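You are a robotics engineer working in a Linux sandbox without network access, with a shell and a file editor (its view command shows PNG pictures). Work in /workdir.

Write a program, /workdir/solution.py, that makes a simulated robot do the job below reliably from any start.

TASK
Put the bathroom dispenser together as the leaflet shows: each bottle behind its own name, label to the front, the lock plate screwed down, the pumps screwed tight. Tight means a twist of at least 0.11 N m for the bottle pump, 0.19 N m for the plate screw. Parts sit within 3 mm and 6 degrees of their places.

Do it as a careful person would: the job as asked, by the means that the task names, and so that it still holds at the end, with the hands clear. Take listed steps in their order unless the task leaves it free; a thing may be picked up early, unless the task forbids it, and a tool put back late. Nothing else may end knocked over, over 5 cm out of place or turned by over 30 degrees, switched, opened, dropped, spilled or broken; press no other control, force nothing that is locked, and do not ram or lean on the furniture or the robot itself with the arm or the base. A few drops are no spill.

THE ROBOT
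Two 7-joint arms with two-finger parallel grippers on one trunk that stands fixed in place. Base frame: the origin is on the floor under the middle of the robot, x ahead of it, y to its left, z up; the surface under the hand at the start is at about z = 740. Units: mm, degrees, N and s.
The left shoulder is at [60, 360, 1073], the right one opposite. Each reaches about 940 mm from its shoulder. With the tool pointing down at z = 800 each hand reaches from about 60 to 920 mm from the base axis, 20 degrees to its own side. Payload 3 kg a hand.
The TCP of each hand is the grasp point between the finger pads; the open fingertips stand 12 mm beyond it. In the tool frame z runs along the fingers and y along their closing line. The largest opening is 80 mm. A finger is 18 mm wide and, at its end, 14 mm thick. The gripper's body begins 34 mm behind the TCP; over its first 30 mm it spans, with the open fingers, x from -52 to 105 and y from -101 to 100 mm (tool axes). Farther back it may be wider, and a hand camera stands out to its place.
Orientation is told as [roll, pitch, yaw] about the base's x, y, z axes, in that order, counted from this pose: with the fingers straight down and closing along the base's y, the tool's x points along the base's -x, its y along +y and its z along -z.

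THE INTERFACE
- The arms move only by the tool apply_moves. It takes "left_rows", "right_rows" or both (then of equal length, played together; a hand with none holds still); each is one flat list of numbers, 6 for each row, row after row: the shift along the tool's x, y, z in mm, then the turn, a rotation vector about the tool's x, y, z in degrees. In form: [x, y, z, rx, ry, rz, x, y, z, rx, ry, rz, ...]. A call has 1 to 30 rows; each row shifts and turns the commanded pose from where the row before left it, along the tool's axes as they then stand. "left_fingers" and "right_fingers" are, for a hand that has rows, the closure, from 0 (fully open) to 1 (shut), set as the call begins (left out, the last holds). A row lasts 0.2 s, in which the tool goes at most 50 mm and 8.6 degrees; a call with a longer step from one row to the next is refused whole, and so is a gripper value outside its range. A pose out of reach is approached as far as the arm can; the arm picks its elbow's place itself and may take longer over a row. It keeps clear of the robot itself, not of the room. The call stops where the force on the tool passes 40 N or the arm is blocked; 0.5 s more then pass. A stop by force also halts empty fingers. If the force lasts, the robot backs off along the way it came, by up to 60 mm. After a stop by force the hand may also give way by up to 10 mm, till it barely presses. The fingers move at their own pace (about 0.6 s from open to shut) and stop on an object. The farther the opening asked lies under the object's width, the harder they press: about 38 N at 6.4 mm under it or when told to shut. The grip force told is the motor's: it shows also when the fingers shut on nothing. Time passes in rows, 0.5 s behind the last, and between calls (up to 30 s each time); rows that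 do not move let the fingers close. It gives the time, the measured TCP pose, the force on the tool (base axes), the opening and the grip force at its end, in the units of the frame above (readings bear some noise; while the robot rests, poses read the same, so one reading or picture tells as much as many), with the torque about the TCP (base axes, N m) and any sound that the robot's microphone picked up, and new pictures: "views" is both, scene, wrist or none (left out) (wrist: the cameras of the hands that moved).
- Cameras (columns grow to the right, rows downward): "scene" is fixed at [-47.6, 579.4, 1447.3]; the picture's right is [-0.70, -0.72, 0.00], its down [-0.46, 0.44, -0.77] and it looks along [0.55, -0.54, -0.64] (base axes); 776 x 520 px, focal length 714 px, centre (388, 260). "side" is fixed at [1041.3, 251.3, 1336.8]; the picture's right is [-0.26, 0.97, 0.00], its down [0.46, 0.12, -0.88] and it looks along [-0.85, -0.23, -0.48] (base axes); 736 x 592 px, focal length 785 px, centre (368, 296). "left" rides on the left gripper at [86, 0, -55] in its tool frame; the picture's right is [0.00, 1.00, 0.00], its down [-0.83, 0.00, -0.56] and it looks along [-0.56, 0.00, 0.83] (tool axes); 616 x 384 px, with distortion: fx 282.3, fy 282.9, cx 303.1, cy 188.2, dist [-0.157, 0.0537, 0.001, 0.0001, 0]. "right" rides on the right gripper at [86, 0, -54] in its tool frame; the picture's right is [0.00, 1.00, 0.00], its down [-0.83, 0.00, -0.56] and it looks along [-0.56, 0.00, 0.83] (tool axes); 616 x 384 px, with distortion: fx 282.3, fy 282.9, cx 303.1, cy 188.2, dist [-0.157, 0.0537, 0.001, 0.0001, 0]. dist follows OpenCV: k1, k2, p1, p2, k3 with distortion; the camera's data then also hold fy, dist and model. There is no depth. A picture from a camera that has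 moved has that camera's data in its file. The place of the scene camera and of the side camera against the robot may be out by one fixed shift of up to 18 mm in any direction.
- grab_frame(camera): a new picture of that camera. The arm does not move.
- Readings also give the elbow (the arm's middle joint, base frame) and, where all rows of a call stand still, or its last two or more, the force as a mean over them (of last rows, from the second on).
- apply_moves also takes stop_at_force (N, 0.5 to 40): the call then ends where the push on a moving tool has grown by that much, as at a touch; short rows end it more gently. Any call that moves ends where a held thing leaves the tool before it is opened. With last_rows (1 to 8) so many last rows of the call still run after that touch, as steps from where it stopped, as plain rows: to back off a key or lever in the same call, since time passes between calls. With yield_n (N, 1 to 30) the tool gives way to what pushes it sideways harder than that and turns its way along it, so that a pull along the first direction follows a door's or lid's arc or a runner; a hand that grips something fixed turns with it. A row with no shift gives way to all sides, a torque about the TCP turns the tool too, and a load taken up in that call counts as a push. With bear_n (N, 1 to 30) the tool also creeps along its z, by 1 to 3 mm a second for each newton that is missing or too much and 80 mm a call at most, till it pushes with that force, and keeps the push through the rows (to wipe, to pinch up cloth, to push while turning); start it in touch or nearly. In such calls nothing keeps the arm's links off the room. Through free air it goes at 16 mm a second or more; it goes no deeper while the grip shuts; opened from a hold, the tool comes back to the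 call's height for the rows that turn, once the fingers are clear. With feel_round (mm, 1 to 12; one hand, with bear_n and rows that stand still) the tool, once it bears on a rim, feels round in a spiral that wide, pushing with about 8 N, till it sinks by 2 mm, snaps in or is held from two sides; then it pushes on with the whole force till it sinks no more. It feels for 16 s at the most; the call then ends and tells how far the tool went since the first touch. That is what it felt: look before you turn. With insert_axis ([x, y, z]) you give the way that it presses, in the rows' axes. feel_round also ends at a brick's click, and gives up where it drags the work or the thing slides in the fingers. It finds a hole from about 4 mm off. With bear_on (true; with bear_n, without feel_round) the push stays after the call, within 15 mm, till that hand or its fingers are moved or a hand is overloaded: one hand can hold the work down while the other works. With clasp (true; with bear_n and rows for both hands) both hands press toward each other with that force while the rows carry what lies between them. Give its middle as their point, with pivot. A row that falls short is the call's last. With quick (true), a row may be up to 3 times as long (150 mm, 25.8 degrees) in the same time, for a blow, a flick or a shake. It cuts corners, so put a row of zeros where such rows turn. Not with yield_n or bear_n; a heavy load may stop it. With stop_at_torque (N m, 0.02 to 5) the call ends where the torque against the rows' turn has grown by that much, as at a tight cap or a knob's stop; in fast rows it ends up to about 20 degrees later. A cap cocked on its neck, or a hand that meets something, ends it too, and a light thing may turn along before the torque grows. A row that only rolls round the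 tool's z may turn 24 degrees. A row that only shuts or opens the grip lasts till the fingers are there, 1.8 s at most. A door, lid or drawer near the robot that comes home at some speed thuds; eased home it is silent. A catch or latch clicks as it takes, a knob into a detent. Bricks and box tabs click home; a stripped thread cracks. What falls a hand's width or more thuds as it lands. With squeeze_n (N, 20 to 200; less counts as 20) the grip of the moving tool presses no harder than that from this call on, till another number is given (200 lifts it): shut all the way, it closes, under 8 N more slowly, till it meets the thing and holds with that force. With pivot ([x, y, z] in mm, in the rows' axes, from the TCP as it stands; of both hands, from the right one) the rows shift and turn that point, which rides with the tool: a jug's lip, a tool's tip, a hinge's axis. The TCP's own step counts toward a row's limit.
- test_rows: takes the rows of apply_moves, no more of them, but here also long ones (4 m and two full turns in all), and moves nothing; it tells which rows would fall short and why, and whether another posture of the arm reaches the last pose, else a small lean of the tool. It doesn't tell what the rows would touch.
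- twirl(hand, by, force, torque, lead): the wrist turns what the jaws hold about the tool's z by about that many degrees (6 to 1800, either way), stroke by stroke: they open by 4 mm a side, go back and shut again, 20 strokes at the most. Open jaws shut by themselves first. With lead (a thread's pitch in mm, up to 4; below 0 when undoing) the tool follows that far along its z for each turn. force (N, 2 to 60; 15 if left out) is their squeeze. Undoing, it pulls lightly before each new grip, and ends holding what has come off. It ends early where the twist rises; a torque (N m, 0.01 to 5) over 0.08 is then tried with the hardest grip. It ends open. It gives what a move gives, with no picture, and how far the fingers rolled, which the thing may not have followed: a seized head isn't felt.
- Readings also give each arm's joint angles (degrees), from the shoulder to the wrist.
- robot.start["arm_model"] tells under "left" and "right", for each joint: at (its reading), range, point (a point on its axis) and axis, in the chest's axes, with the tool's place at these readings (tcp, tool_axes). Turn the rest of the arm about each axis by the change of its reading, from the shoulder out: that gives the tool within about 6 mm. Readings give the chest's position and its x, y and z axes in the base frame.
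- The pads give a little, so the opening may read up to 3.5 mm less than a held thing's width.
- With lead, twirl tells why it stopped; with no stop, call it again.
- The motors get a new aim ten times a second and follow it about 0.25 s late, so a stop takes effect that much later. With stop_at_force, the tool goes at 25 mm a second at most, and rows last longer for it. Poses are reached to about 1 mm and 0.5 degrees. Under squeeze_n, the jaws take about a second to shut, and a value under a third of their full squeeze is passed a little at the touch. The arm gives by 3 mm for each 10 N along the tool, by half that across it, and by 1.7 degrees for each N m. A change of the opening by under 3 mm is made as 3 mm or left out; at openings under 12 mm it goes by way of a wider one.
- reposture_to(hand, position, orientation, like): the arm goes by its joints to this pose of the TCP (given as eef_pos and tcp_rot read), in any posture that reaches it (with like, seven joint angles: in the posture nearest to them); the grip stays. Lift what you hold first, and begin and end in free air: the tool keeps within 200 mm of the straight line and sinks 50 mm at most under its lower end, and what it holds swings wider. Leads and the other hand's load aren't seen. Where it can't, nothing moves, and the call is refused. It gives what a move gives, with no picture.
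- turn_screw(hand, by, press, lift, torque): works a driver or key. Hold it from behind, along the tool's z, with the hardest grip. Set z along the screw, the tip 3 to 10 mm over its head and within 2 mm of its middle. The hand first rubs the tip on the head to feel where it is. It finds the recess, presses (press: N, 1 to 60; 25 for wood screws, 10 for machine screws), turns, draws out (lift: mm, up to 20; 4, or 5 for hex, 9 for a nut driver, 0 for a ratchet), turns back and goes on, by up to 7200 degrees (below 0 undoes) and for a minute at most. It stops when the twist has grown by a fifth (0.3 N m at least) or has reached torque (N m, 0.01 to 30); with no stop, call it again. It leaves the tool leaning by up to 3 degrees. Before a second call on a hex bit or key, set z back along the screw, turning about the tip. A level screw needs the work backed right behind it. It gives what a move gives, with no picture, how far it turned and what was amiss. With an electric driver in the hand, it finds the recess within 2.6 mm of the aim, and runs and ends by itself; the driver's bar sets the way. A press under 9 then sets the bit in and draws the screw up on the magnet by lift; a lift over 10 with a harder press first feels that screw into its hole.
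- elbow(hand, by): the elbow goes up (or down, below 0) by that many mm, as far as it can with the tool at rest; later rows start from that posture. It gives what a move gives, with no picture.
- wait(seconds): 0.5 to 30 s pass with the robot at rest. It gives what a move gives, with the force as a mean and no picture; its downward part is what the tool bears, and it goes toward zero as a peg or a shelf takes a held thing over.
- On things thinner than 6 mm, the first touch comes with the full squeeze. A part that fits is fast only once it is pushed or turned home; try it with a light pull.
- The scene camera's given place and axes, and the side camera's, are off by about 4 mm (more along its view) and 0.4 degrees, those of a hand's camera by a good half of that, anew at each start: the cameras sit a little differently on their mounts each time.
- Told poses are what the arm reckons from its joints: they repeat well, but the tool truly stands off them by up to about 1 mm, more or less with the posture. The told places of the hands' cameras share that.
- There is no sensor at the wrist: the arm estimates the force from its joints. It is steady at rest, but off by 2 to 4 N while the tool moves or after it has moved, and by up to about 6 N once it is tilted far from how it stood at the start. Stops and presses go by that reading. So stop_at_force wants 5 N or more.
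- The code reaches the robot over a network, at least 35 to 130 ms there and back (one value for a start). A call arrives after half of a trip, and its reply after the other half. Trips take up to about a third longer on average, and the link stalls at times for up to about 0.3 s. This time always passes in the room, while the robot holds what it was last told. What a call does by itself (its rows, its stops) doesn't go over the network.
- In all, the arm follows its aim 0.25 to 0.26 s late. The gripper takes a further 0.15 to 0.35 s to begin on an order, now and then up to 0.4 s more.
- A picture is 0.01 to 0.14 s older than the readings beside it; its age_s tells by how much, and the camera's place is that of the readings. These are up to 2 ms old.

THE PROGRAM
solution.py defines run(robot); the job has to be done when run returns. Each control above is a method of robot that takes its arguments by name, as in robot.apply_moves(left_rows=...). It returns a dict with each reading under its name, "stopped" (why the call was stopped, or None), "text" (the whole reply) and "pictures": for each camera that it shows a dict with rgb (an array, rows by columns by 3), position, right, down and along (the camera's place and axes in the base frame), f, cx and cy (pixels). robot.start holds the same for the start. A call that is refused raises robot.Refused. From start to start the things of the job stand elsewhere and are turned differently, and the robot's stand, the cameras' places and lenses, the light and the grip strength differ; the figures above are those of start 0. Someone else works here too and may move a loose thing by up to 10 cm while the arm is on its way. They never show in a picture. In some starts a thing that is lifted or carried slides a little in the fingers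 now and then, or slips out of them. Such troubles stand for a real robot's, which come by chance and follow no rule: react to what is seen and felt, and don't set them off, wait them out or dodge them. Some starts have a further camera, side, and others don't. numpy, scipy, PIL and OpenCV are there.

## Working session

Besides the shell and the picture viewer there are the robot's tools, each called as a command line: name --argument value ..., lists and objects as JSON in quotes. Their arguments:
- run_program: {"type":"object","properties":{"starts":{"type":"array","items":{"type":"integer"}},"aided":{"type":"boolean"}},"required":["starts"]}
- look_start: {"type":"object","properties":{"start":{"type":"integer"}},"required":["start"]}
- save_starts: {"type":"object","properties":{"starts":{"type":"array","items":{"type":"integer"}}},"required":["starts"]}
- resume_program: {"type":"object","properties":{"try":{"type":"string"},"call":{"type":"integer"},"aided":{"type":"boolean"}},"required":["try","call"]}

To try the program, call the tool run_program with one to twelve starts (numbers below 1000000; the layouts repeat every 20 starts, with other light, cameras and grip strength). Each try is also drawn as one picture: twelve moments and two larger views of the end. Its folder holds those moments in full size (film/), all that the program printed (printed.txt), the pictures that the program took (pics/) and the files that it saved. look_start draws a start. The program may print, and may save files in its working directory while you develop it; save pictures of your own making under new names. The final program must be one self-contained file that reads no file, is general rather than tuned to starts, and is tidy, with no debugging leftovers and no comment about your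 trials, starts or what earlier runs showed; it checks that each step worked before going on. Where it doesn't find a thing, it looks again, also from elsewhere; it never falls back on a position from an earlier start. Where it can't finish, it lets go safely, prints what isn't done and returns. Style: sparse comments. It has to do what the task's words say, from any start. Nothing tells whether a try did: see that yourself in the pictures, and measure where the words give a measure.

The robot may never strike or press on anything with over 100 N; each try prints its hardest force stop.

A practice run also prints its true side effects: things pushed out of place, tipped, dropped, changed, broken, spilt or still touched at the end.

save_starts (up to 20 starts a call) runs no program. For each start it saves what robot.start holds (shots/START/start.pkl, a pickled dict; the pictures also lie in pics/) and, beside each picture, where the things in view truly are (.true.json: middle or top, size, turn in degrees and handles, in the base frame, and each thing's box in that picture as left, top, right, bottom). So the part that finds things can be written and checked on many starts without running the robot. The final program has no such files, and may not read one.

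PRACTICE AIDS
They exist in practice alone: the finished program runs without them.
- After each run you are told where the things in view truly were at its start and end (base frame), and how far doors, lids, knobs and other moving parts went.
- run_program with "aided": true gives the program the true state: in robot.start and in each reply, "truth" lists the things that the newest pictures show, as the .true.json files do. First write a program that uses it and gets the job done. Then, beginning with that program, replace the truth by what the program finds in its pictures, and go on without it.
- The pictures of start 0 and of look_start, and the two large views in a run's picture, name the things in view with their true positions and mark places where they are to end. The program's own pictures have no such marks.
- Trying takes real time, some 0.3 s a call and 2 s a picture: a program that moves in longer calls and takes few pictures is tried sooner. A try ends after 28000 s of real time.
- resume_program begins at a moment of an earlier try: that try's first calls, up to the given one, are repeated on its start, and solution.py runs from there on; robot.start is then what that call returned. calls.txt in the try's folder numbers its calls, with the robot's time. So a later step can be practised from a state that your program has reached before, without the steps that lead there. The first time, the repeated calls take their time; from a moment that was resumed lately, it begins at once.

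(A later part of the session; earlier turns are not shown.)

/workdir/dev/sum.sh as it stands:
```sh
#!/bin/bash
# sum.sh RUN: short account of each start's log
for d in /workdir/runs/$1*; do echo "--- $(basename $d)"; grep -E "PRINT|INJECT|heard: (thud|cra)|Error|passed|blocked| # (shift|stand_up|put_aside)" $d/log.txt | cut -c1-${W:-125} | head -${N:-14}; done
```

```bash
cd /workdir; ls; ls runs | tail -12; cat mc/*.txt | tail -60; wc -l dev/src/*
```

```text
__pycache__
dev
mc
pics
runs
shots
solution.py
start0
viz
051_start80
051_start81
051_start82
052_start72
053_start77
053_start83
053_start84
053_start85
053_start86
053_start87
053_start88
053_start89
1 L9  [-100.  178.] yaw 52  2s  
2 L16 [ -42. -257.] yaw 107 sw- sw- sw- sw- 91s no hand can get at the screw 
3 L16 [ 12. -14.] yaw 85 ga 4s  
4 L14 [ 93. 146.] yaw -176 sw- sw- sw- sw- 86s no hand can get at the screw 
5 L13 [-31. 115.] yaw -69 ga 3s  
6 L8  [ 73. 145.] yaw -117 sw- sw- sw- sw- 90s no hand can get at the screw 
7 L18 [-33. -56.] yaw -37 ga 3s  
8 L14 [-27. -64.] yaw -47 sw ga 13s  left hs -6
9 L8  [-123.  145.] yaw 103 sw ga 12s  left hs -2
10 L15 [ 2. 28.] yaw -62 ga 4s  
11 L2  [-49. 134.] yaw 53  1s  
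12 L12 [ 33. 154.] yaw -19 ga 4s  
13 L17 [-10. 231.] yaw -68  1s  
14 L3  [-117. -320.] yaw 130 sw- sw- sw- sw- 80s no hand can get at the screw 
15 L18 [-49. 128.] yaw -154  1s  
16 L10 [-74.  35.] yaw 56  1s  
17 L14 [ -50. -104.] yaw 58 ga 4s  
18 L17 [-87. 322.] yaw 101  1s  
19 L11 [ 12. -20.] yaw -27 ga 4s  
20 L17 [  6. 114.] yaw 44 sw ga 21s  right hs -4
21 L6  [-131.  279.] yaw -142  2s  
22 L15 [-55. 248.] yaw 32  2s  
23 L0  [ -19. -241.] yaw -129 sw- sw- sw- sw- 91s no hand can get at the screw 
24 L7  [-30. 138.] yaw -157  1s  
25 L10 [-14. 181.] yaw 132  1s  
26 L17 [ 87. 233.] yaw 24 ga 3s  
27 L0  [-26.  35.] yaw -25 ga 5s  
28 L13 [-30.  -8.] yaw -41  1s  
29 L18 [-26.  38.] yaw -178  2s  
30 L2  [-78.  32.] yaw 154 sw ga 21s  left hs -1
31 L10 [35. 93.] yaw 170 sw- sw- sw- sw- 60s no hand can get at the screw 
32 L17 [ 27. -25.] yaw 136 ga 4s  
33 L17 [ -12. -144.] yaw -33 ga 4s  
34 L1  [-29.  68.] yaw 174 sw ga 11s  left hs -7
35 L2  [ 60. 156.] yaw 165 sw ga 23s  right hs -6
36 L7  [-32.  29.] yaw 143  2s  
37 L3  [-100.  146.] yaw -122 sw- sw- sw- sw- 6s no hand can get at the screw 
38 L4  [ 14. 258.] yaw 14  1s  
39 L19 [ -3. -53.] yaw -166 ga 3s  
40 L11 [-64. 160.] yaw -110 ga 3s  
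41 L13 [-15. 125.] yaw -84 ga 3s  
42 L1  [ 34. 182.] yaw 158 ga 3s  
43 L10 [ -2. -42.] yaw -89 ga 3s  
44 L13 [  6. 208.] yaw 93  2s  
45 L18 [ -6. 170.] yaw -170  2s  
46 L10 [ -91. -126.] yaw -136 ga 3s  left hsdriver -4
47 L1  [-67. -35.] yaw -12  3s  
48 L2  [ -2. 243.] yaw -146  3s  
49 L0  [   1. -138.] yaw -146 ga 7s  
50 L15 [-105.  277.] yaw -163  1s  
51 L7  [-10. 223.] yaw 111  2s  
52 L19 [-19.  48.] yaw -153 ga 3s  
53 L15 [-75. -88.] yaw 119 ga 3s  
54 L6  [ 66. 287.] yaw -173  1s  
55 L19 [-35. 248.] yaw -47  1s  
56 L7  [101. 174.] yaw 6 ga 3s  
57 L1  [ 86. 233.] yaw 169 ga 3s  
58 L10 [-64.  31.] yaw 75 ga 4s  
59 L15 [-16. -62.] yaw 42 sw ga 16s  left hs -4
screw fails 7 of 60 sweeps 7
   108 dev/src/a_head.py
   230 dev/src/b_arm.py
   356 dev/src/c_shapes.py
   371 dev/src/d_vision.py
   170 dev/src/dbg.py
   583 dev/src/e_hands.py
   246 dev/src/f_finder.py
   752 dev/src/g_job.py
  2816 total
```

```bash
cd /workdir; for f in plate driver bottle; do tail -1 mc/$f.txt; grep -i "no hand\|Error\|cannot" mc/$f.txt | head; done; for r in 053_start83 053_start84 053_start89; do echo == $r; N=40 W=140 dev/sum.sh $r; done
```

```text
plate fails 5 of 30 sweeps 4
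1 L9  [ -16. -198.] yaw 35 sh- sw- sh- sw- sh- sw- sh- sw- 28s no hand can get at the lock plate 
4 L14 [ -25. -193.] yaw 26 sh- sw- sh- sw- sh- sw- sh- sw- 3s no hand can get at the lock plate 
19 L11 [ -13. -206.] yaw 33 sh- sw sh- sw- sh- sw- sh- sw- 11s no hand can get at the lock plate right hand hits lock plate -2
22 L15 [ 20. 217.] yaw 81 sh- sw sh- sw sh- sw sh- sw 38s no hand can get at the lock plate right hand hits lock plate -2
28 L13 [ -12. -204.] yaw -149 sh- sw sh- sw- sh- sw- sh- sw- 11s no hand can get at the lock plate right hand hits lock plate -2
149 L6  [   1. -173.] yaw -16 sh 78s  
132 L17 [22. 14.] yaw -91 sh- sw sh- sw sh- sw sh- sw 156s no hand can get at the screwdriver right hsdriver -7
bottle fails 2 of 40 sweeps 2
116 L4  [-12. 262.] yaw 113 sh- sw sh- sw sh- sw sh- sw 253s no hand can get at the lotion bottle left hand hits lotion bottle -1
== 053_start83
--- 053_start83
 820 PRINT Could not tighten the right screw: the right arm was stopped: stopped in row 21 (right hand): the held thing left the tool; the c
 858 # shift screwdriver  call 560
 932 PRINT Could not tighten the right screw: the right arm was stopped: stopped in row 7 (right hand): the held thing left the tool; the co
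1133 PRINT Could not put the screwdriver back: the right arm was stopped: stopped in row 1 (right hand): the held thing left the tool; the c
1203 PRINT Could not put the screwdriver back: the screwdriver does not come to rest in its place.
1239 PRINT Could not put the screwdriver back: the screwdriver does not come to rest in its place.
1273 PRINT Could not take stock: the screwdriver does not come to rest in its place.
== 053_start84
--- 053_start84
 786    >> stopped in row 1 (right hand): the force on the tool passed its limit at 40 N (the readings are from after the stop); the command
 788    >> stopped in row 1 (right hand): the force on the tool passed its limit at 40 N (the readings are from after the stop); the command
 873 PRINT Could not tighten the right screw: the right arm was stopped: stopped in row 11 (right hand): the held thing left the tool; the c
 913 # shift screwdriver  call 566
 950 PRINT Could not tighten the right screw: the screwdriver is not where it was.
1061 PRINT Could not tighten the right screw: the screwdriver was not found.
1163 # shift screwdriver  call 642
1299 PRINT Could not tighten the right screw: the screwdriver slipped in the fingers.
1371    >> stopped in row 30 (left hand): the force on the tool passed its limit at 40 N (the readings are from after the stop); the command
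1486    >> heard: thud
1486 PRINT Could not put the screwdriver back: the right arm was stopped: stopped in row 13 (right hand): the held thing left the tool; the 
1550 PRINT Could not put the screwdriver back: the screwdriver does not come to rest in its place.
1567 PRINT Could not take stock: the screwdriver slipped in the fingers.
2023 # stand_up pump   call 1092
2023 # shift pump  call 1092
== 053_start89
--- 053_start89
 122 PRINT Could not seat the lotion bottle: the right arm was stopped: stopped in row 3 (right hand): the held thing left the tool; the com
 137 PRINT Could not take stock: the lotion bottle slipped in the fingers.
 673 PRINT Could not put in the left screw: the left arm was stopped: stopped in row 23 (left hand): the held thing left the tool; the comma
 737 PRINT Could not put in the left screw: the screw was not gripped well.
 793 PRINT Could not put in the left screw: the screw was not gripped well.
 844 PRINT Could not put in the left screw: the screw was not gripped well.
 894 PRINT Could not put in the left screw: the screw was not gripped well.
 938 PRINT Could not put in the left screw: the screw is not where it was.
 972 PRINT Could not put in the left screw: the screw was not gripped well.
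1034 PRINT Could not put in the left screw: the screw was not gripped well.
1087 PRINT Could not put in the left screw: the screw is not where it was.
1475 PRINT Could not tighten the right screw: the left arm was stopped: stopped in row 28 (left hand): the held thing left the tool; the com
1615 PRINT Could not tighten the left screw: the right arm was stopped: stopped in row 6 (right hand): the held thing left the tool; the com
1700 # shift screwdriver  call 980
```

```bash
cd /workdir; cat dev/src/g_job.py
```

```text
# ---------------------------------------------------------------- moving things

APPROACH = 130.0
STEEP, FLAT_HAND = 58.0, 105.0
Plan = namedtuple("Plan", "cost hand grasp")


def anything(hand, grasp):
    return 0.0


def turned(seat):
    """A seat for a round thing, at all yaws."""
    return [Thing(None, compose(seat.local, upright((0, 0, 0), yaw)), carrier=seat.carrier) for yaw in range(0, 360, 30)]


def room_at(spot, cloud, enough):
    return np.linalg.norm((cloud - spot)[:, :2], axis=1).min(initial=enough)


def room_between(given, taken):
    """The gap between two hands while a thing passes from one grasp to the other."""
    shapes = [Thing(gripper(round(opening)), backed(given.pose, back))
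              for opening, back in ((given.width, 0), (given.opening, 0), (given.opening, 40))]
    obstacles = Obstacles(shapes)
    return min(obstacles.clearance(gripper(taken.opening), backed(taken.pose, back)) for back in (0, 30, 60))


class Mover(Finder):
    """Chooses hands and grasps, and takes things up. A purpose tells what it costs to go on with a hand and a grasp."""

    def to_seats(self, thing, seats, tilt=None, only=None):
        """With a tilt, rough grasps will do too, as long as the hand ends up leaning no more than that."""
        obstacles = self.scene.obstacles(thing)

        def purpose(hand, grasp):
            if only not in (None, hand) or grasp.rough and not tilt:
                return np.inf
            poses = [raised(compose(seat.pose, grasp.pose), 4 * grasp.rough) for seat in seats]
            poses = [pose for pose in poses if -pose[1][2, 2] > np.cos(np.radians(tilt or 90))]
            awkward = [4 * ramp(R[2, 2], -0.5, 0) for _, R in poses]
            return (hand.ease(poses, [grasp] * len(poses), obstacles) + awkward).min(initial=np.inf)

        return purpose

    def to_hands(self, wanted):
        def purpose(hand, grasp):
            gap = max((room_between(grasp, end) for end in wanted.get(hand.other, ())), default=0)
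            return 3 * ramp(-gap, -12, -4) if gap > 4 else np.inf

        return purpose

    def plan(self, thing, purpose, start=None, grasps=None):
        """The easiest hand and grasp for a purpose, or None."""
        ghost, obstacles = Thing(thing.model, start or thing.pose), self.scene.obstacles(thing)
        grasps = [grasp for grasp in grasps or self.scene.grasps(ghost) if -grip_on(ghost, grasp)[1][2, 2] > 0.5]
        tools, itself, best = [grip_on(ghost, grasp) for grasp in grasps], Obstacles([ghost]), Plan(np.inf, None, None)
        for hand in self.hands:
            if not hand.load:
                costs = hand.ease(tools, grasps, obstacles) + [grasp.cost for grasp in grasps]
                for i in np.argsort(costs):
                    if costs[i] < best.cost and itself.clearance(gripper(grasps[i].opening), tools[i]) > 1:
                        best = min(best, Plan(costs[i] + purpose(hand, grasps[i]), hand, grasps[i]), key=lambda plan: plan.cost)
        return best if best.hand else None

    def take(self, thing, plan):
        if not plan:
            for hand in self.hands:
                hand.misses.clear()
            raise Trouble(f"no hand can get at the {thing.name}")
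        plan.hand.other.park()
        plan.hand.pick(thing, plan.grasp)
        return plan.hand

    def free_spots(self, thing, lying):
        """Groups of seats on open parts of the board, the nearest and roomiest first."""
        model, obstacles = thing.model, self.scene.obstacles(thing)
        tall = obstacles.cloud[obstacles.cloud[:, 2] > self.scene.floor + 45]
        stances = [(tilt, height) for tilt, height, _ in model.stances
                   if (tilt[2, 2] < 0.7) == lying and abs(height + (model.corners @ tilt[2]).min()) < 3]
        if model is PUMP and lying:
            stances = [(spin(Y * 90) @ spin(Z * -thing.roll), stances[0][1])]
        spots = carry(self.board.pose, lattice(np.linspace(-90, 90, 5), np.arange(-270, 271, 45), 0))

        for spot in sorted(spots, key=lambda spot: norm((spot - thing.middle)[:2]) - 8 * room_at(spot, tall, 120)):
            turns = [(spin(Z * yaw) @ self.board.R @ tilt, height) for yaw in range(0, 360, 45) for tilt, height in stances]
            seats = [Thing(model, (at_height(spot - R @ model.middle, self.scene.floor + height), R)) for R, height in turns]
            seats = [seat for seat in seats if self.scene.on_board(seat.corners).all()
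                     and obstacles.clearance(model, raised(seat.pose, 10)) > 8]
            if seats:
                yield seats

    def open_spot(self, elbow_room=0):
        """A point of bare board near its middle, and this far from tall things."""
        cloud = self.scene.obstacles().cloud
        tall = cloud[cloud[:, 2] > self.scene.floor + 45]
        spots = carry(self.board.pose, lattice(np.linspace(-60, 90, 6), np.arange(-240, 241, 30), 0))
        return min(spots, key=lambda spot: norm(spot - self.board.p) - 8 * room_at(spot, cloud, 70) - 8 * room_at(spot, tall, elbow_room))

    def set_down(self, hand, seats):
        thing, seat = hand.load, hand.easiest(seats)
        if seat.carrier:
            return hand.put_in(seat, 15 - thing.model.corners[:, 2].min(), 4)
        hand.other.park()
        hand.bring(raised(hand.holding_at(seat.pose), 25))
        if hand.lower(seat.pose) > 8 and not seat.lies:
            raise Trouble(f"the {thing.name} does not come to stand on the board")
        hand.leave(None)
        thing.pose, thing.found = seat.pose, not seat.lies
        hand.withdraw(min(80, hand.width + 18))

    def put_aside(self, hand):
        """Leaves a hand's load where it is safe."""
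        thing = hand.load
        holes = [turned(seat) for seat in self.seats(thing) if thing in self.pumps + self.screws and self.is_free(seat, thing)]
        for stops in itertools.chain(holes, self.free_spots(thing, False), self.free_spots(thing, True)):
            if np.isfinite(self.to_seats(thing, stops, FLAT_HAND if stops[0].carrier else STEEP)(hand, hand.grasp)):
                return self.set_down(hand, stops)
        raise Trouble(f"there is no room to put the {thing.name} down")

    def stand_up(self, thing, stops, tilt):
        self.set_down(self.fetch(thing, self.to_seats(thing, stops, tilt)), stops)
        self.find(thing)

    def rough_grasps(self, thing):
        """The most promising ways to get hold of a thing at all."""
        grasps = self.scene.grasps(thing) + (self.scene.snatches(thing) if thing.tipped else [])
        obstacles, tools = self.scene.obstacles(thing), [grip_on(thing, grasp) for grasp in grasps]
        costs = np.min([hand.ease(tools, grasps, obstacles) for hand in self.hands], axis=0) + [grasp.cost for grasp in grasps]
        grasps = [grasps[i] for i in np.argsort(costs)[:50] if np.isfinite(costs[i])]
        return [self.scene.centred(thing, grasp, obstacles) if grasp.start else grasp for grasp in grasps]

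    def shift(self, thing, purpose):
        """Moves a thing to where it can be taken up for a purpose."""
        grasps, options = self.rough_grasps(thing), []
        for stops in itertools.islice(self.free_spots(thing, thing.tipped), 14 if grasps else 0):
            for stop in stops:
                onward = self.plan(thing, purpose, stop.pose)
                if onward:
                    options.append((onward.cost + norm(stop.p - thing.p) / 300, stop))
        best = None
        for cost, stop in sorted(options, key=lambda option: option[0]):
            plan = (not best or cost < best[0] - 2) and self.plan(thing, self.to_seats(thing, [stop], STEEP), grasps=grasps)
            if plan and (not best or cost + plan.cost < best[0]):
                best = cost + plan.cost, plan, stop
        if best:
            self.set_down(self.take(thing, best[1]), [best[2]])
            self.find(thing)

    def pushers(self, thing, way):
        """The costs of pushing a thing this way with the shut fingers, and the poses from which they start."""
        itself, ahead, ground = Obstacles([thing]), unit(way), thing.corners[:, 2].min()
        levels = (0.8,) if thing in self.screws else (2, REST_HEIGHT + 3)
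        for turn, lean, level, aside in itertools.product(SIDES, (0, 20, -20, 40, -40, 52, -52), levels, (0, -6, 6)):
            p, R = fingertips_at(at_height(thing.middle + aside * np.cross(Z, ahead), ground + level), pointing(heading(way) + turn, lean))
            backs = (back for back in range(0, 200, 4) if itself.clearance(gripper(0), (p - back * ahead, R)) > 3)
            back = next(backs, 0)
            if back:
                yield abs(lean) / 20 + level / 10 + abs(aside) / 5, (p - back * ahead, R)

    def sweep(self, thing, purpose, grasps=None):
        """Pushes a hemmed-in thing along the board to where there is more room."""
        scene, obstacles, shut = self.scene, self.scene.obstacles(thing), Grasp(None, 0, 0)
        tall = obstacles.cloud[obstacles.cloud[:, 2] > scene.floor + 45]
        least = min(0, obstacles.clearance(thing.model, raised(thing.pose, 2)) - 1.5)
        lengthwise = unit(at_height(thing.R[:, 2] + 1e-6, 0))
        options = []
        for ahead in (lengthwise, -lengthwise, *ring(0 * Z, 1, 16) @ self.holder.R.T):
            for length in range(10, 251, 10):
                end = Thing(thing.model, raised((thing.p + length * ahead, thing.R), 2))
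                gap = obstacles.clearance(thing.model, end.pose)
                if gap < least or scene.on_board(end.corners, -8).mean() < scene.on_board(thing.corners, -8).mean():
                    break
                if length in (30, 60, 100, 160, 250):
                    stuck = not self.plan(thing, purpose, (thing.p + length * ahead, thing.R), grasps)
                    options.append((length / 60 - room_at(end.middle, tall, 120) / 20 - gap / 10 + 7 * stuck, length * ahead))
        best = np.inf, None, None, None
        for base, way in sorted(options, key=lambda option: option[0]):
            pushers = [(cost, (p, R)) for cost, (p, R) in (self.pushers(thing, way) if base < best[0] - 2 else ())
                       if all(obstacles.clearance(gripper(0), (p + share * way, R)) > 1.5 for share in np.linspace(0, 1, 9))]
            for hand in (hand for hand in self.hands if pushers and not hand.load):
                costs = base + vec(*(cost for cost, _ in pushers))
                for share in (0, 1):
                    costs += hand.ease([(p + share * way, R) for _, (p, R) in pushers], [shut] * len(pushers), obstacles) / 2
                best = min(best, (costs.min(), hand, pushers[costs.argmin()][1], way), key=lambda entry: entry[0])
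        if best[1]:
            best[1].push(thing, *best[2:])
            self.find(thing)

    def shed(self, hand):
        """Lets a screw that sits anyhow in the fingers down on an open part of the board."""
        screw, spot = hand.load, self.open_spot(170)
        tools = [(spot + Z * FINGERTIP, pointing(yaw)) for yaw in range(0, 360, 30)]
        tool = tools[np.argmin(hand.ease([raised(tool, 1) for tool in tools], [Grasp(None, 30, 0)] * len(tools), self.scene.obstacles()))]
        hand.other.park()
        hand.bring(raised(tool, 22))
        hand.sink(raised(tool, 1), 8, 1.5)
        hand.leave(None)
        screw.pose, screw.found = upright(spot), False
        hand.withdraw(30)

    def gather(self, screw, _):
        """Gets a hemmed-in screw out into the open."""
        if not self.plan(screw, anything, grasps=self.scene.pinches(screw)):
            self.sweep(screw, anything, self.scene.pinches(screw))
        self.shed(self.take(screw, self.plan(screw, anything, grasps=self.scene.pinches(screw))))
        self.find(screw)

    def fetch(self, thing, purpose):
        """Takes a thing up for a purpose, first moving it to a better place if need be."""
        if thing.held:
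            if np.isfinite(purpose(thing.carrier, thing.carrier.grasp)):
                return thing.carrier
            self.put_aside(thing.carrier)
            self.find(thing)
        plan = self.plan(thing, purpose)
        for help_out in (self.gather,) if thing in self.screws else (self.shift, self.sweep):
            if not plan:
                help_out(thing, purpose)
                plan = self.plan(thing, purpose)
        return self.take(thing, plan)

    def meeting(self, thing, grips):
        """The cost and the pose of the best place over the board for two hands to hold a thing by these grips."""
        scene, obstacles = self.scene, self.scene.obstacles(thing)
        axes = [grips[hand][1][:, 2] for hand in self.hands]
        middle = np.mean([grips[hand][0] for hand in self.hands], axis=0)
        level = Rotation.align_vectors([(0, 1, -1), (0, -1, -1)], axes)[0].as_matrix()
        poses, costs = [], []
        for x, y, yaw, lean in itertools.product((-75, -45, 0), (-60, 0, 60), (0, 25, -25), (0, 15, -15)):
            R = spin(Z * yaw) @ spin(X * lean) @ level
            p = vec(self.board.p[0] + x, y, 0) - R @ middle
            parts = [Thing(thing.model, (p, R))] + [Thing(gripper(60), compose((p, R), grip)) for grip in grips.values()]
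            lowest = min(part.corners[:, 2].min() for part in parts)
            for height in (25, 70, 120, scene.ceiling - scene.floor + 10):
                poses.append((p + Z * (scene.floor + height - lowest), R))
                costs.append((carry(poses[-1], thing.model.middle)[2] - scene.floor) / 10 + 3 * (x < -60))
        tools = [[backed(compose(pose, grips[hand]), back) for pose in poses] for hand in self.hands for back in (0, APPROACH)]
        _, rooms, knuckles = zip(*(self.hands[i // 2].postures(row) for i, row in enumerate(tools)))
        costs = np.where(np.min(rooms, axis=0) > 5, costs - np.min(rooms, axis=0).clip(0, 25), np.inf)
        for i in np.argsort(costs)[:np.isfinite(costs).sum()]:
            if (obstacles.clearance(thing.model, poses[i]) > 12
                    and all(obstacles.clearance(gripper(60), row[i]) > 20 for row in tools)
                    and all(obstacles.distance(row[i]) > WRIST_RADIUS + 20 for row in knuckles)):
                return costs[i], poses[i]
        return np.inf, None

    def hand_over(self, thing, grasps):
        """Passes a held thing to the other hand, which takes it by one of the grasps."""
        giver, taker = thing.carrier, thing.carrier.other
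        held = inverse(thing.local)
        options = []
        for grasp in grasps:
            gap = room_between(giver.grasp._replace(pose=held), grasp)
            cost, pose = self.meeting(thing, {giver: held, taker: grasp.pose}) if gap > 3 else (np.inf, None)
            options.append((cost - min(gap, 15) + 5 * grasp.cost, grasp, pose))
        _, grasp, pose = min(options, key=lambda option: option[0])
        if not pose:
            raise Trouble(f"the {thing.name} can't be passed to the {taker.name} hand")

        def before(back):
            return backed(compose(thing.pose, grasp.pose), back)
< truncated lines 265-446 >
...D), hand.aim[1]
        hand.grip(0)
        hand.go((head.p + Z * (FINGERTIP + 11), R), step=10.0)
        hand.sink((head.p + Z * (FINGERTIP - 7), R), 6, 1.5)
        proud = hand.pose[0][2] - FINGERTIP - TOUCH_OFFSET - head.p[2]
        screw.pose = raised(head.pose, proud)
        hand.go((screw.p + Z * 24, R), step=10.0)
        hand.grip(20)
        return proud

    def twiddle(self, hand, screw, travel, leaning):
        """Turns a screw with the fingers, as far as takes it down by this much. One that leans is first pinched straight."""
        (p, R), lead = (screw.p + Z * SCREW.grasps[0].pose[0][2], hand.aim[1]), SCREW_PITCH * STROKE / 360
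        lowest = self.plate.at(0, 0, PLATE_THICKNESS)[2] + FINGERTIP + TOUCH_OFFSET + 0.6
        hand.settle((p + Z * 12, R))
        if hand.sink((at_height(p, max(p[2], lowest)), R)):
            raise Trouble("the fingers met something on their way to the screw")
        for turn in (90, -90) * 2 * leaning:
            hand.grip(0, 20)
            hand.grip(20)
            hand.roll(turn)
        for z in np.maximum(lowest, p[2] - np.arange(0, travel, lead)):
            hand.settle((at_height(p, z), R), tolerance=0.6)
            if hand.grip(0, 20) < 6:
                break
            hand.play([[0, 0, min(1.5, z - lowest), 0, 0, 0]])
            hand.roll(STROKE)
            hand.grip(20)
            hand.play([[0, 0, -3, 0, 0, 0]])
            hand.roll(-STROKE)
        hand.grip(20)
        hand.go((p + Z * 15, R), step=8.0)

    def run_down(self, y, rest):
        """Turns a screw in till its head is felt to be no more than this far above the plate."""
        screw = self.screw_in[y]
        hand = self.looker(screw.p)
        hand.reach((screw.p + Z * 30, pointing(self.stroke_start(hand, screw))), 20)
        proud = self.feel_head(hand, screw, y)
        for _ in range(4):
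            if rest + 1.3 < proud < 10:
                leaning = int(proud > SCREW_LOOSE - SCREW_HEAD + 1.6)
                if not leaning:
                    self.locate_head(hand, screw)
                self.twiddle(hand, screw, 0.5 if leaning else proud - rest, leaning)
                proud = self.feel_head(hand, screw, y)
        if not -2.5 < proud <= rest + 1.3:
            del self.screw_in[y]
            screw.found, screw.phantoms = False, [self.plate.at(0, y, PLATE_THICKNESS)] * bool(proud < 0)
            raise Trouble("the screw does not go down its thread")
        self.proud[screw] = rest

    def driving_room(self, hand, screw):
        start = self.stroke_start(hand, screw)
        return hand.room([(screw.p + Z * 220, pointing(start - turn)) for turn in np.linspace(0, STROKE, 4)]).min()

    def take_driver(self, screw):
        """Brings the screwdriver end-on into a hand that can turn the screw."""
        rooms = {hand: min(self.driving_room(hand, screw) for screw in self.screws if screw not in self.done) for hand in self.hands}
        users = [hand for hand in self.hands if rooms[hand] > 10] or [max(self.hands, key=lambda h: self.driving_room(h, screw))]
        if self.driver.held and (self.driver.carrier.other if self.driver.crosswise else self.driver.carrier) not in users:
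            self.return_driver()
        if not self.driver.held:
            self.find(self.driver)
            self.driver_home = self.driver_home or Thing(DRIVER, self.driver.pose)
            self.fetch(self.driver, self.to_hands(dict.fromkeys(users, DRIVER.grasps)))
        if self.driver.crosswise:
            self.hand_over(self.driver, DRIVER.grasps)
        return self.driver.carrier

    def return_driver(self):
        driver, homeward = self.driver, self.to_seats(self.driver, [self.driver_home], STEEP)
        if driver.held and not driver.crosswise:
            grasps = self.scene.grasps(self.driver_home)
            costs = [grasp.cost + min(12, homeward(driver.carrier.other, grasp)) for grasp in grasps]
            self.hand_over(driver, [grasp._replace(cost=cost) for grasp, cost in zip(grasps, costs)])
        self.find(driver)
        self.fetch(driver, homeward).put_in(self.driver_home, 15, 9)
        if not self.confirm(self.driver):
            raise Trouble("the screwdriver does not lie where it was put")
        self.driver_home = None

    @property
    def tip(self):
        """The tip of the held screwdriver, in the tool's frame."""
        return carry(self.driver.local, DRIVER_TIP)

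    def shift_tip(self, tip):
        """Swings and slides the screwdriver in the fingers so that its tip is here."""
        R = spin(swing_between(self.driver.local[1][:, 2], unit(tip))) @ self.driver.local[1]
        self.driver.local = tip - R @ DRIVER_TIP, R

    def locate_bit(self, hand, tool):
        """Looks at the screwdriver's bit against the bare board."""
        hand.bring(tool)
        view = hand.view()
        self.scene.shows(self.driver, [view])
        self.shift_tip(carry(inverse(hand.pose), tip_of(self.driver.at(*DRIVER_TIP), self.driver.R[:, 2], view)))

    def gauge_bit(self, hand):
        """Touches the plate with the bit, which tells how far along the camera's ray it is."""
        hand.press(4, 5)
        eye, tip = hand.lens.mount[0], self.tip
        deeper = self.driver.at(*DRIVER_TIP)[2] - self.plate.at(0, 0, PLATE_THICKNESS)[2]
        if abs(deeper) > 8:
            raise Trouble("the screwdriver's bit does not reach the plate where it should")
        self.shift_tip(tip + (tip - eye) * deeper / (tip - eye)[2])

    def stroke(self, hand, idle):
        """Turns the screwdriver as far as the wrist goes. Returns whether the screw holds against it."""
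        start, row = hand.pose[1], [0, 0, 0, *6.2 * unit(self.tip)]
        for _ in range(3):
            rows = int((STROKE - turn_since(start, hand.pose[1], STROKE / 2)) / 6.2)
            if rows < 2 or not hand.play([row] * rows, pivot=self.tip, bear_n=9, stop_at_torque=0.35):
                break
            twists = [0]
            while len(twists) < 6:
                twists.append(hand.nudge(self.tip, bear_n=9) - idle)
                if np.mean(twists[-2:]) > SCREW_TWIST:
                    return True
        return False

    def draw_bit(self, hand):
        """Eases the twist, so that the bit comes out without lifting the holder."""
        axis = unit(self.tip)
        for _ in range(4):
            hand.play([[0, 0, 0, *axis * -3], STILL], pivot=self.tip)
            hand.play([[*axis * -5.5, 0, 0, 0]] * 2 + [STILL] * 2)
            if hand.read("wrist_force")[2] > -5:
                break
            hand.play([[*axis * 7, 0, 0, 0]])

    def tighten_screw(self, y):
        screw = self.screw_in[y]
        hand = self.take_driver(screw)
        start = pointing(self.stroke_start(hand, screw))
        beside = 11 * start[:, 1] * np.sign(start[:, 1] @ (self.plate.p - screw.p))
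        screw.pose = self.plate.seat(0, y, PLATE_THICKNESS + SCREW_HEAD).pose

        def at(point):
            R = spin(swing_between(start @ unit(self.tip), -Z)) @ start
            return point - R @ self.tip, R

        hand.other.park()
        self.locate_bit(hand, at(self.open_spot() + Z * 40))
        hand.bring(at(screw.p + beside + Z * 14))
        idle = hand.idle_torque(self.tip)
        self.locate_head(hand, screw)
        hand.settle(at(screw.p + beside + Z * 2), self.tip)
        self.gauge_bit(hand)
        for shift in (0, 0, 1.2, -1.2, 0, 0):
            hand.go(at(screw.p + beside + Z * 5))
            self.locate_head(hand, screw)
            hand.settle(at(screw.p + shift * start[:, 0] + Z * 3), self.tip, 0.25)
            hand.press(9, 5)
            tight = self.stroke(hand, idle)
            self.draw_bit(hand)
            if tight:
                self.done.add(screw)
                return hand.go(hand.above(raised(hand.aim, 25)), step=10.0)
        raise Trouble("the screw does not get tight")

    def set_pump(self, bottle):
        """Stands a pump in a bottle. It will be tight after whole turns, so its nozzle has to point to the front now."""
        seat = bottle.seat(0, 0, BOTTLE_HEIGHT + PUMP_LOOSE, yaw=wrap(self.holder.yaw - bottle.yaw))
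        pump = self.spare(self.pumps, self.pump_on, bottle.p)
        self.find(pump)
        if pump.fallen:
            self.stand_up(pump, turned(seat), FLAT_HAND)
        if not pump.held:
            self.read_nozzle(pump)
        for _ in range(3):
            self.fetch(pump, self.to_seats(pump, [seat])).put_in(seat, PUMP_TUBE - PUMP_LOOSE + 10, 3)
            pump.pose = upright(at_height(pump.p, seat.p[2]), pump.yaw)
            self.read_nozzle(pump)
            if abs(wrap(pump.yaw - self.holder.yaw)) < 3.5:
                break
        self.pump_on[bottle], self.to_turn[pump] = pump, 360 * PUMP_TURNS

    def turn_pump(self, hand, pump, angle):
        """One clockwise stroke on the collar. Where the thread ends, it goes on a little and returns the twist felt."""
        start = min((pointing(pump.yaw + half) for half in (0, 180)),
                    key=lambda R: abs(hand.wrist_angle(pump.p, R) - hand.side * angle / 2 - hand.WRIST_MID))
        over = pump.p + Z * 50, start
        if norm(hand.aim[0] - over[0]) > 10:
            hand.reach(over, 50)
        hand.go(over, opening=50)
        hand.check(pump)
        hand.settle((pump.p + Z * 50, start))
        if hand.sink((pump.p, start), step=8.0):
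            raise Trouble("the fingers met something on their way to the pump")
        if hand.grip(0, PUMP.squeeze) < 28:
            raise Trouble("the pump was not gripped well")
        hand.press(4, 3)
        stopped = hand.roll(angle, 20, bear_n=4, stop_at_torque=0.8)
        at_end = angle > 0 and (stopped or self.to_turn[pump] < 190)
        twists = [hand.nudge(bear_n=4) for _ in range(5 if at_end else 0)]
        turned = turn_since(start, hand.pose[1], angle / 2)
        self.to_turn[pump] -= turned
        pump.pose = pump.p - Z * PUMP_PITCH * turned / 360, spin(Z * -turned) @ pump.R
        hand.grip(61)
        if hand.sink((pump.p + Z * 50, hand.aim[1]), step=8.0):
            raise Trouble("the fingers caught on the pump")
        return np.mean(twists[2:]) - hand.idle_torque() if at_end else None

    def tighten_pump(self, bottle):
        """It is tight when the wrist feels the twist and the nozzle stays behind the fingers."""
        pump = self.pump_on[bottle]
        hand = min(self.hands, key=lambda hand: norm(bottle.p - hand.shoulder) + 0.3 * norm(bottle.p - hand.aim[0]))
        hand.other.park()
        for _ in range(10):
            twist = self.turn_pump(hand, pump, np.clip(self.to_turn[pump], 20, 180))
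            if twist is not None:
                lag = self.read_nozzle(pump)
                self.to_turn[pump] += lag
                pump.pose = raised(pump.pose, PUMP_PITCH * lag / 360)
                if lag > 7 and twist > PUMP_TWIST:
                    break
        else:
            raise Trouble("the pump does not get tight")
        if self.to_turn[pump] > 180 or abs(wrap(pump.yaw - self.holder.yaw)) > 5 and self.redone[bottle] < 3:
            self.redone[bottle] += 1
            for _ in range(2 * PUMP_TURNS):
                self.turn_pump(hand, pump, -180)
            del self.pump_on[bottle]
            raise Trouble("it got tight at the wrong angle")
        self.done.add(pump)

    def pending(self):
        """The steps that are still to do, in their order. The plate is taken before the middle bottle hems it in."""
        if not self.pocket:
            yield "find the parts", self.survey
        first, middle, last = sorted(self.bottles, key=lambda bottle: self.pocket.get(bottle, 0))
        for bottle in (first, last, middle):
            if bottle is middle and self.plate not in self.done and (self.plate.crosswise or not self.plate.held):
                yield "take the lock plate", self.take_plate
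            if bottle not in self.done:
                yield f"seat the {bottle.name}", partial(self.seat_bottle, bottle)
        if self.plate not in self.done:
            yield "lay the lock plate", self.lay_plate
        posts = dict(zip(("left", "right"), POSTS))
        for side, rest in (("right", 2), ("left", 0), ("right", 0)):
            if posts[side] not in self.screw_in:
                yield f"put in the {side} screw", partial(self.start_screw, posts[side])
            if self.proud.get(self.screw_in.get(posts[side]), np.inf) > rest:
                yield f"turn in the {side} screw", partial(self.run_down, posts[side], rest)
        for side, y in reversed(posts.items()):
            if self.screw_in.get(y) not in self.done:
                yield f"tighten the {side} screw", partial(self.tighten_screw, y)
        if self.driver_home:
            yield "put the screwdriver back", self.return_driver
        for bottle in (first, middle, last):
            if bottle not in self.pump_on:
                yield f"put a pump on the {bottle.name}", partial(self.set_pump, bottle)
            if self.pump_on.get(bottle) not in self.done:
                yield f"tighten the pump on the {bottle.name}", partial(self.tighten_pump, bottle)
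        if self.board not in self.done:
            yield "clear the hands", self.clear

    def clear(self):
        for hand in self.hands:
            hand.park()
        self.done.add(self.board)

    def let_go(self, hand):
        if hand.load is self.driver:
            self.return_driver()
        else:
            self.put_aside(hand)

    def recover(self, afresh):
        """Brings both hands into free air and takes stock. To begin afresh, they put down what they were working with."""
        for hand in sorted(self.hands, key=lambda hand: bool(hand.load)):
            hand.retreat()
        for hand in self.hands:
            if hand.load:
                hand.find_load()
        if self.pocket:
            self.find(self.holder)
        for hand in self.hands:
            if afresh and hand.load and (hand.load is not self.plate or self.done.issuperset(self.bottles)):
                self.let_go(hand)

    def assemble(self):
        tries, failed = Counter(), None
        while max(tries.values(), default=0) < TRIES:
            name = "take stock"
            try:
                if failed:
                    self.recover(afresh=tries[failed] % 3 == 0)
                name, step = next(self.pending(), (None, None))
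                if not step:
                    return
                step()
                failed = None
            except Trouble as trouble:
                print(f"Could not {name}: {trouble}.")
                tries[name] += 1
                failed = name

    def give_up(self):
        """Puts down what the hands hold and takes them away, as far as that can be done."""
        for action in (Hand.retreat, self.let_go, Hand.park):
            for hand in self.hands:
                if hand.load or action != self.let_go:
                    with suppress(Trouble):
                        action(hand)
```

```bash
cd /workdir; sed -n 262,450p dev/src/g_job.py
```

```text
        def before(back):
            return backed(compose(thing.pose, grasp.pose), back)

        taker.park()
        giver.bring(giver.holding_at(pose))
        taker.reach(before(APPROACH), grasp.opening)
        for back in (60, 0):
            taker.check(thing)
            if taker.sink(before(back)):
                raise Trouble(f"the fingers met something on their way to the {thing.name}")
        taker.close_on(thing, grasp)
        giver.load = None
        giver.grip(giver.grasp.opening)
        giver.go(backed(giver.aim, APPROACH), step=20.0)
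        giver.park()
        taker.feel_load()


# ---------------------------------------------------------------- the job

TRIES = 10
STROKE = 186.5
TOUCH_OFFSET = 0.8
SCREW_TWIST, PUMP_TWIST = 0.3, 0.16


def turn_since(before, after, about):
    """How far the tool has turned clockwise, seen from above."""
    return about + wrap(swing_twist(before)[1] - swing_twist(after)[1] - about)


def seat_over(points, z):
    """The pose whose y axis runs from the last point to the first."""
    return upright(at_height(np.mean(points, axis=0), z), heading(points[0] - points[-1]) - 90)


class Job(Mover):

    def __init__(self, link):
        super().__init__(link)
        self.done, self.redone, self.driver_home = set(), Counter(), None
        self.screw_in, self.proud, self.pump_on, self.to_turn = {}, {}, {}, {}

    def seat_bottle(self, bottle):
        seat = self.holder.seat(0, self.pocket[bottle], POCKET_FLOOR)
        for thing in (self.holder, *(other for other in self.bottles if other not in self.done and other is not bottle), bottle):
            self.find(thing)
        if bottle.fallen:
            self.stand_up(bottle, sum(itertools.islice(self.free_spots(bottle, False), 4), []), STEEP)
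        if not bottle.held:
            self.read_label(bottle)
        self.fetch(bottle, self.to_seats(bottle, [seat])).put_in(seat, POCKET_RIM - POCKET_FLOOR + 18, 18)
        bottle.pose = seat.pose
        view = self.look_at_side(bottle, 0)
        if not self.scene.shows(bottle, [view]):
            raise Trouble(f"the {bottle.name} does not stand in its pocket")
        bottle.pose = seat.pose
        if self.faces(bottle, [view]).get(0, 1) < PRINTED / 2:
            self.labelled.discard(bottle)
            raise Trouble(f"the {bottle.name} does not show its label")
        self.done.add(bottle)

    def plate_seats(self):
        return [self.holder.seat(0, 0, POST_HEIGHT, yaw=yaw) for yaw in (0, 180)]

    def take_plate(self):
        self.find(self.plate)
        only = None if self.done.issuperset(self.bottles) else self.right
        self.fetch(self.plate, self.to_seats(self.plate, self.plate_seats(), only=only))

    def measure_tops(self):
        """Locates the holder by its posts. Returns the middles of the necks, in the holder's frame."""
        def tops():
            return ([self.holder.at(0, y, POST_HEIGHT) for y in POSTS],
                    [self.holder.at(0, y, POCKET_FLOOR + BOTTLE_HEIGHT) for y in POCKETS])

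        self.find(self.holder)
        hand = self.plate.carrier.other
        hand.other.park()
        view = hand.look_at(np.vstack(tops()), self.holder, distances=(200, 240))
        hand.check(self.holder, view)
        self.holder.pose = seat_over([centre_of(POST_TOP, top, view, "post") for top in tops()[0]], self.holder.p[2])
        return carry(inverse(self.holder.pose), [centre_of(MOUTH, top, view, "neck") for top in tops()[1]])

    def lay_plate(self):
        hand, necks = self.plate.carrier, self.measure_tops()
        seat = hand.easiest(self.plate_seats())
        over_necks = Thing(None, compose(seat_over(necks, POST_HEIGHT), (0 * Z, seat.local[1])), carrier=self.holder)
        height = necks[0][2] - POST_HEIGHT
        hand.hover(over_necks, height + 6)
        for _ in range(3):
            view = hand.view()
            hand.check(self.plate, view)
            view.moving.clear()
            guess = min(carry(self.holder.pose, necks), key=lambda neck: norm(neck - view.eye[0]))
            error = centre_of(MOUTH, guess, view, "neck") - guess
            self.holder.pose = self.holder.p + error, self.holder.R
            hand.settle(raised(hand.holding_at(over_necks.pose), height + 6), self.plate.local[0])
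            if norm(error) < 1.5:
                break
        hand.lower_in(raised(over_necks.pose, height - 9), 5, np.inf)
        if not hand.sink(raised(hand.holding_at(seat.pose), 6), 15, 3.0):
            hand.settle(raised(hand.holding_at(seat.pose), 6), self.plate.local[0])
        hand.lower_in(seat.pose, 7)
        hand.leave(self.holder)
        hand.withdraw(hand.grasp.opening)
        self.plate.pose = seat.pose
        if not self.confirm(self.plate):
            raise Trouble("the lock plate does not lie on its posts")
        self.done.add(self.plate)

    def spare(self, things, used, place):
        """The handiest of the things that are not used up."""
        def handiness(thing):
            plan = thing.found and not thing.held and self.plan(thing, anything)
            away = norm((thing.p - place)[:2])
            return not thing.held, not thing.found, away > 10, not plan, thing.fallen, away + 50 * (plan.cost if plan else 0)

        return min((thing for thing in things if thing not in used.values()), key=handiness)

    def start_screw(self, y):
        """Stands a screw in a post. One that lies is first stood up in the post that a level hand gets at."""
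        screw = self.spare(self.screws, self.screw_in, self.plate.at(0, y, 0))
        self.find(screw)
        if screw.carrier is self.plate and abs(screw.local[0][1] - y) < 9:
            self.screw_in[y], self.proud[screw] = screw, np.inf
            return
        post = max(POSTS) if screw.fallen else y
        seats = turned(self.plate.seat(0, post, PLATE_THICKNESS + SCREW_LOOSE))
        hand = self.fetch(screw, self.to_seats(screw, seats, FLAT_HAND))
        seat, depth = hand.easiest(seats), SCREW_LENGTH - SCREW_LOOSE
        hand.hover(seat, depth + 7)
        self.gauge_screw(hand, raised((seat.p + 8 * unit(at_height(self.plate.p, seat.p[2]) - seat.p), seat.R), depth))
        for look in range(4):
            hand.settle(raised(hand.holding_at(seat.pose), depth + 5), screw.local[0], 0.3)
            if look == 3 or not self.aim_screw(hand, post):
                break
        try:
            hand.lower_in(seat.pose, 1.6, 6)
        except Trouble:
            if hand.load_slid or not hand.is_caught():
                raise
        hand.leave(self.plate)
        if post == y:
            self.screw_in[y], self.proud[screw] = screw, np.inf
        hand.withdraw(hand.grasp.opening)

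    def gauge_screw(self, hand, beside):
        """Touches the plate beside the hole, which tells how far the screw stands out of the fingers."""
        hand.go(raised(hand.holding_at(beside), 6))
        gap = hand.lower(beside)
        hand.load.pose = raised(hand.load.pose, -gap)
        hand.shift(Z * 5)

    def aim_screw(self, hand, y):
        """Locates the plate's hole and the held screw's recess. Returns whether the two have to be lined up anew."""
        screw, view, hole = hand.load, hand.view(), self.plate.at(0, y, PLATE_THICKNESS)
        with suppress(Trouble):
            self.plate.pose = self.plate.p + centre_of(HOLE, hole, view, "screw hole", SURE_MATCH) - hole, self.plate.R
        view.moving.clear()
        try:
            screw.pose = centre_of(HOLE, screw.p, view, "screw's head", 0.6), screw.R
            if screw.crosswise and abs(shank_offset(screw, view)) > 1.3:
                raise Trouble("the screw sits askew in the fingers")
        except Trouble:
            self.shed(hand)
            raise
        return norm((screw.p - self.plate.at(0, y, 0))[:2]) > 0.5

    def stroke_start(self, hand, screw):
        """The yaw from which the wrist can turn a whole stroke clockwise."""
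        return hand.yaw_for(screw.p, hand.WRIST_MID) + STROKE / 2

    def locate_head(self, hand, screw):
        view = hand.view()
        hand.check(self.plate, view)
        in_hole = screw.local
        if fit(screw, [view], [self.plate], vec(2, 2, 0, 0, 0, 0), reaches=(3, 2, 2)) < GOOD_MATCH:
            screw.local = in_hole

    def feel_head(self, hand, screw, y):
        """Touches the screw in a post with the shut fingers. Returns how far its head stands proud."""
        hand.check(self.plate)
        head, R = self.plate.seat(0, y, PLATE_THICKNESS + SCREW_HEAD), hand.aim[1]
        hand.grip(0)
        hand.go((head.p + Z * (FINGERTIP + 11), R), step=10.0)
        hand.sink((head.p + Z * (FINGERTIP - 7), R), 6, 1.5)
        proud = hand.pose[0][2] - FINGERTIP - TOUCH_OFFSET - head.p[2]
```

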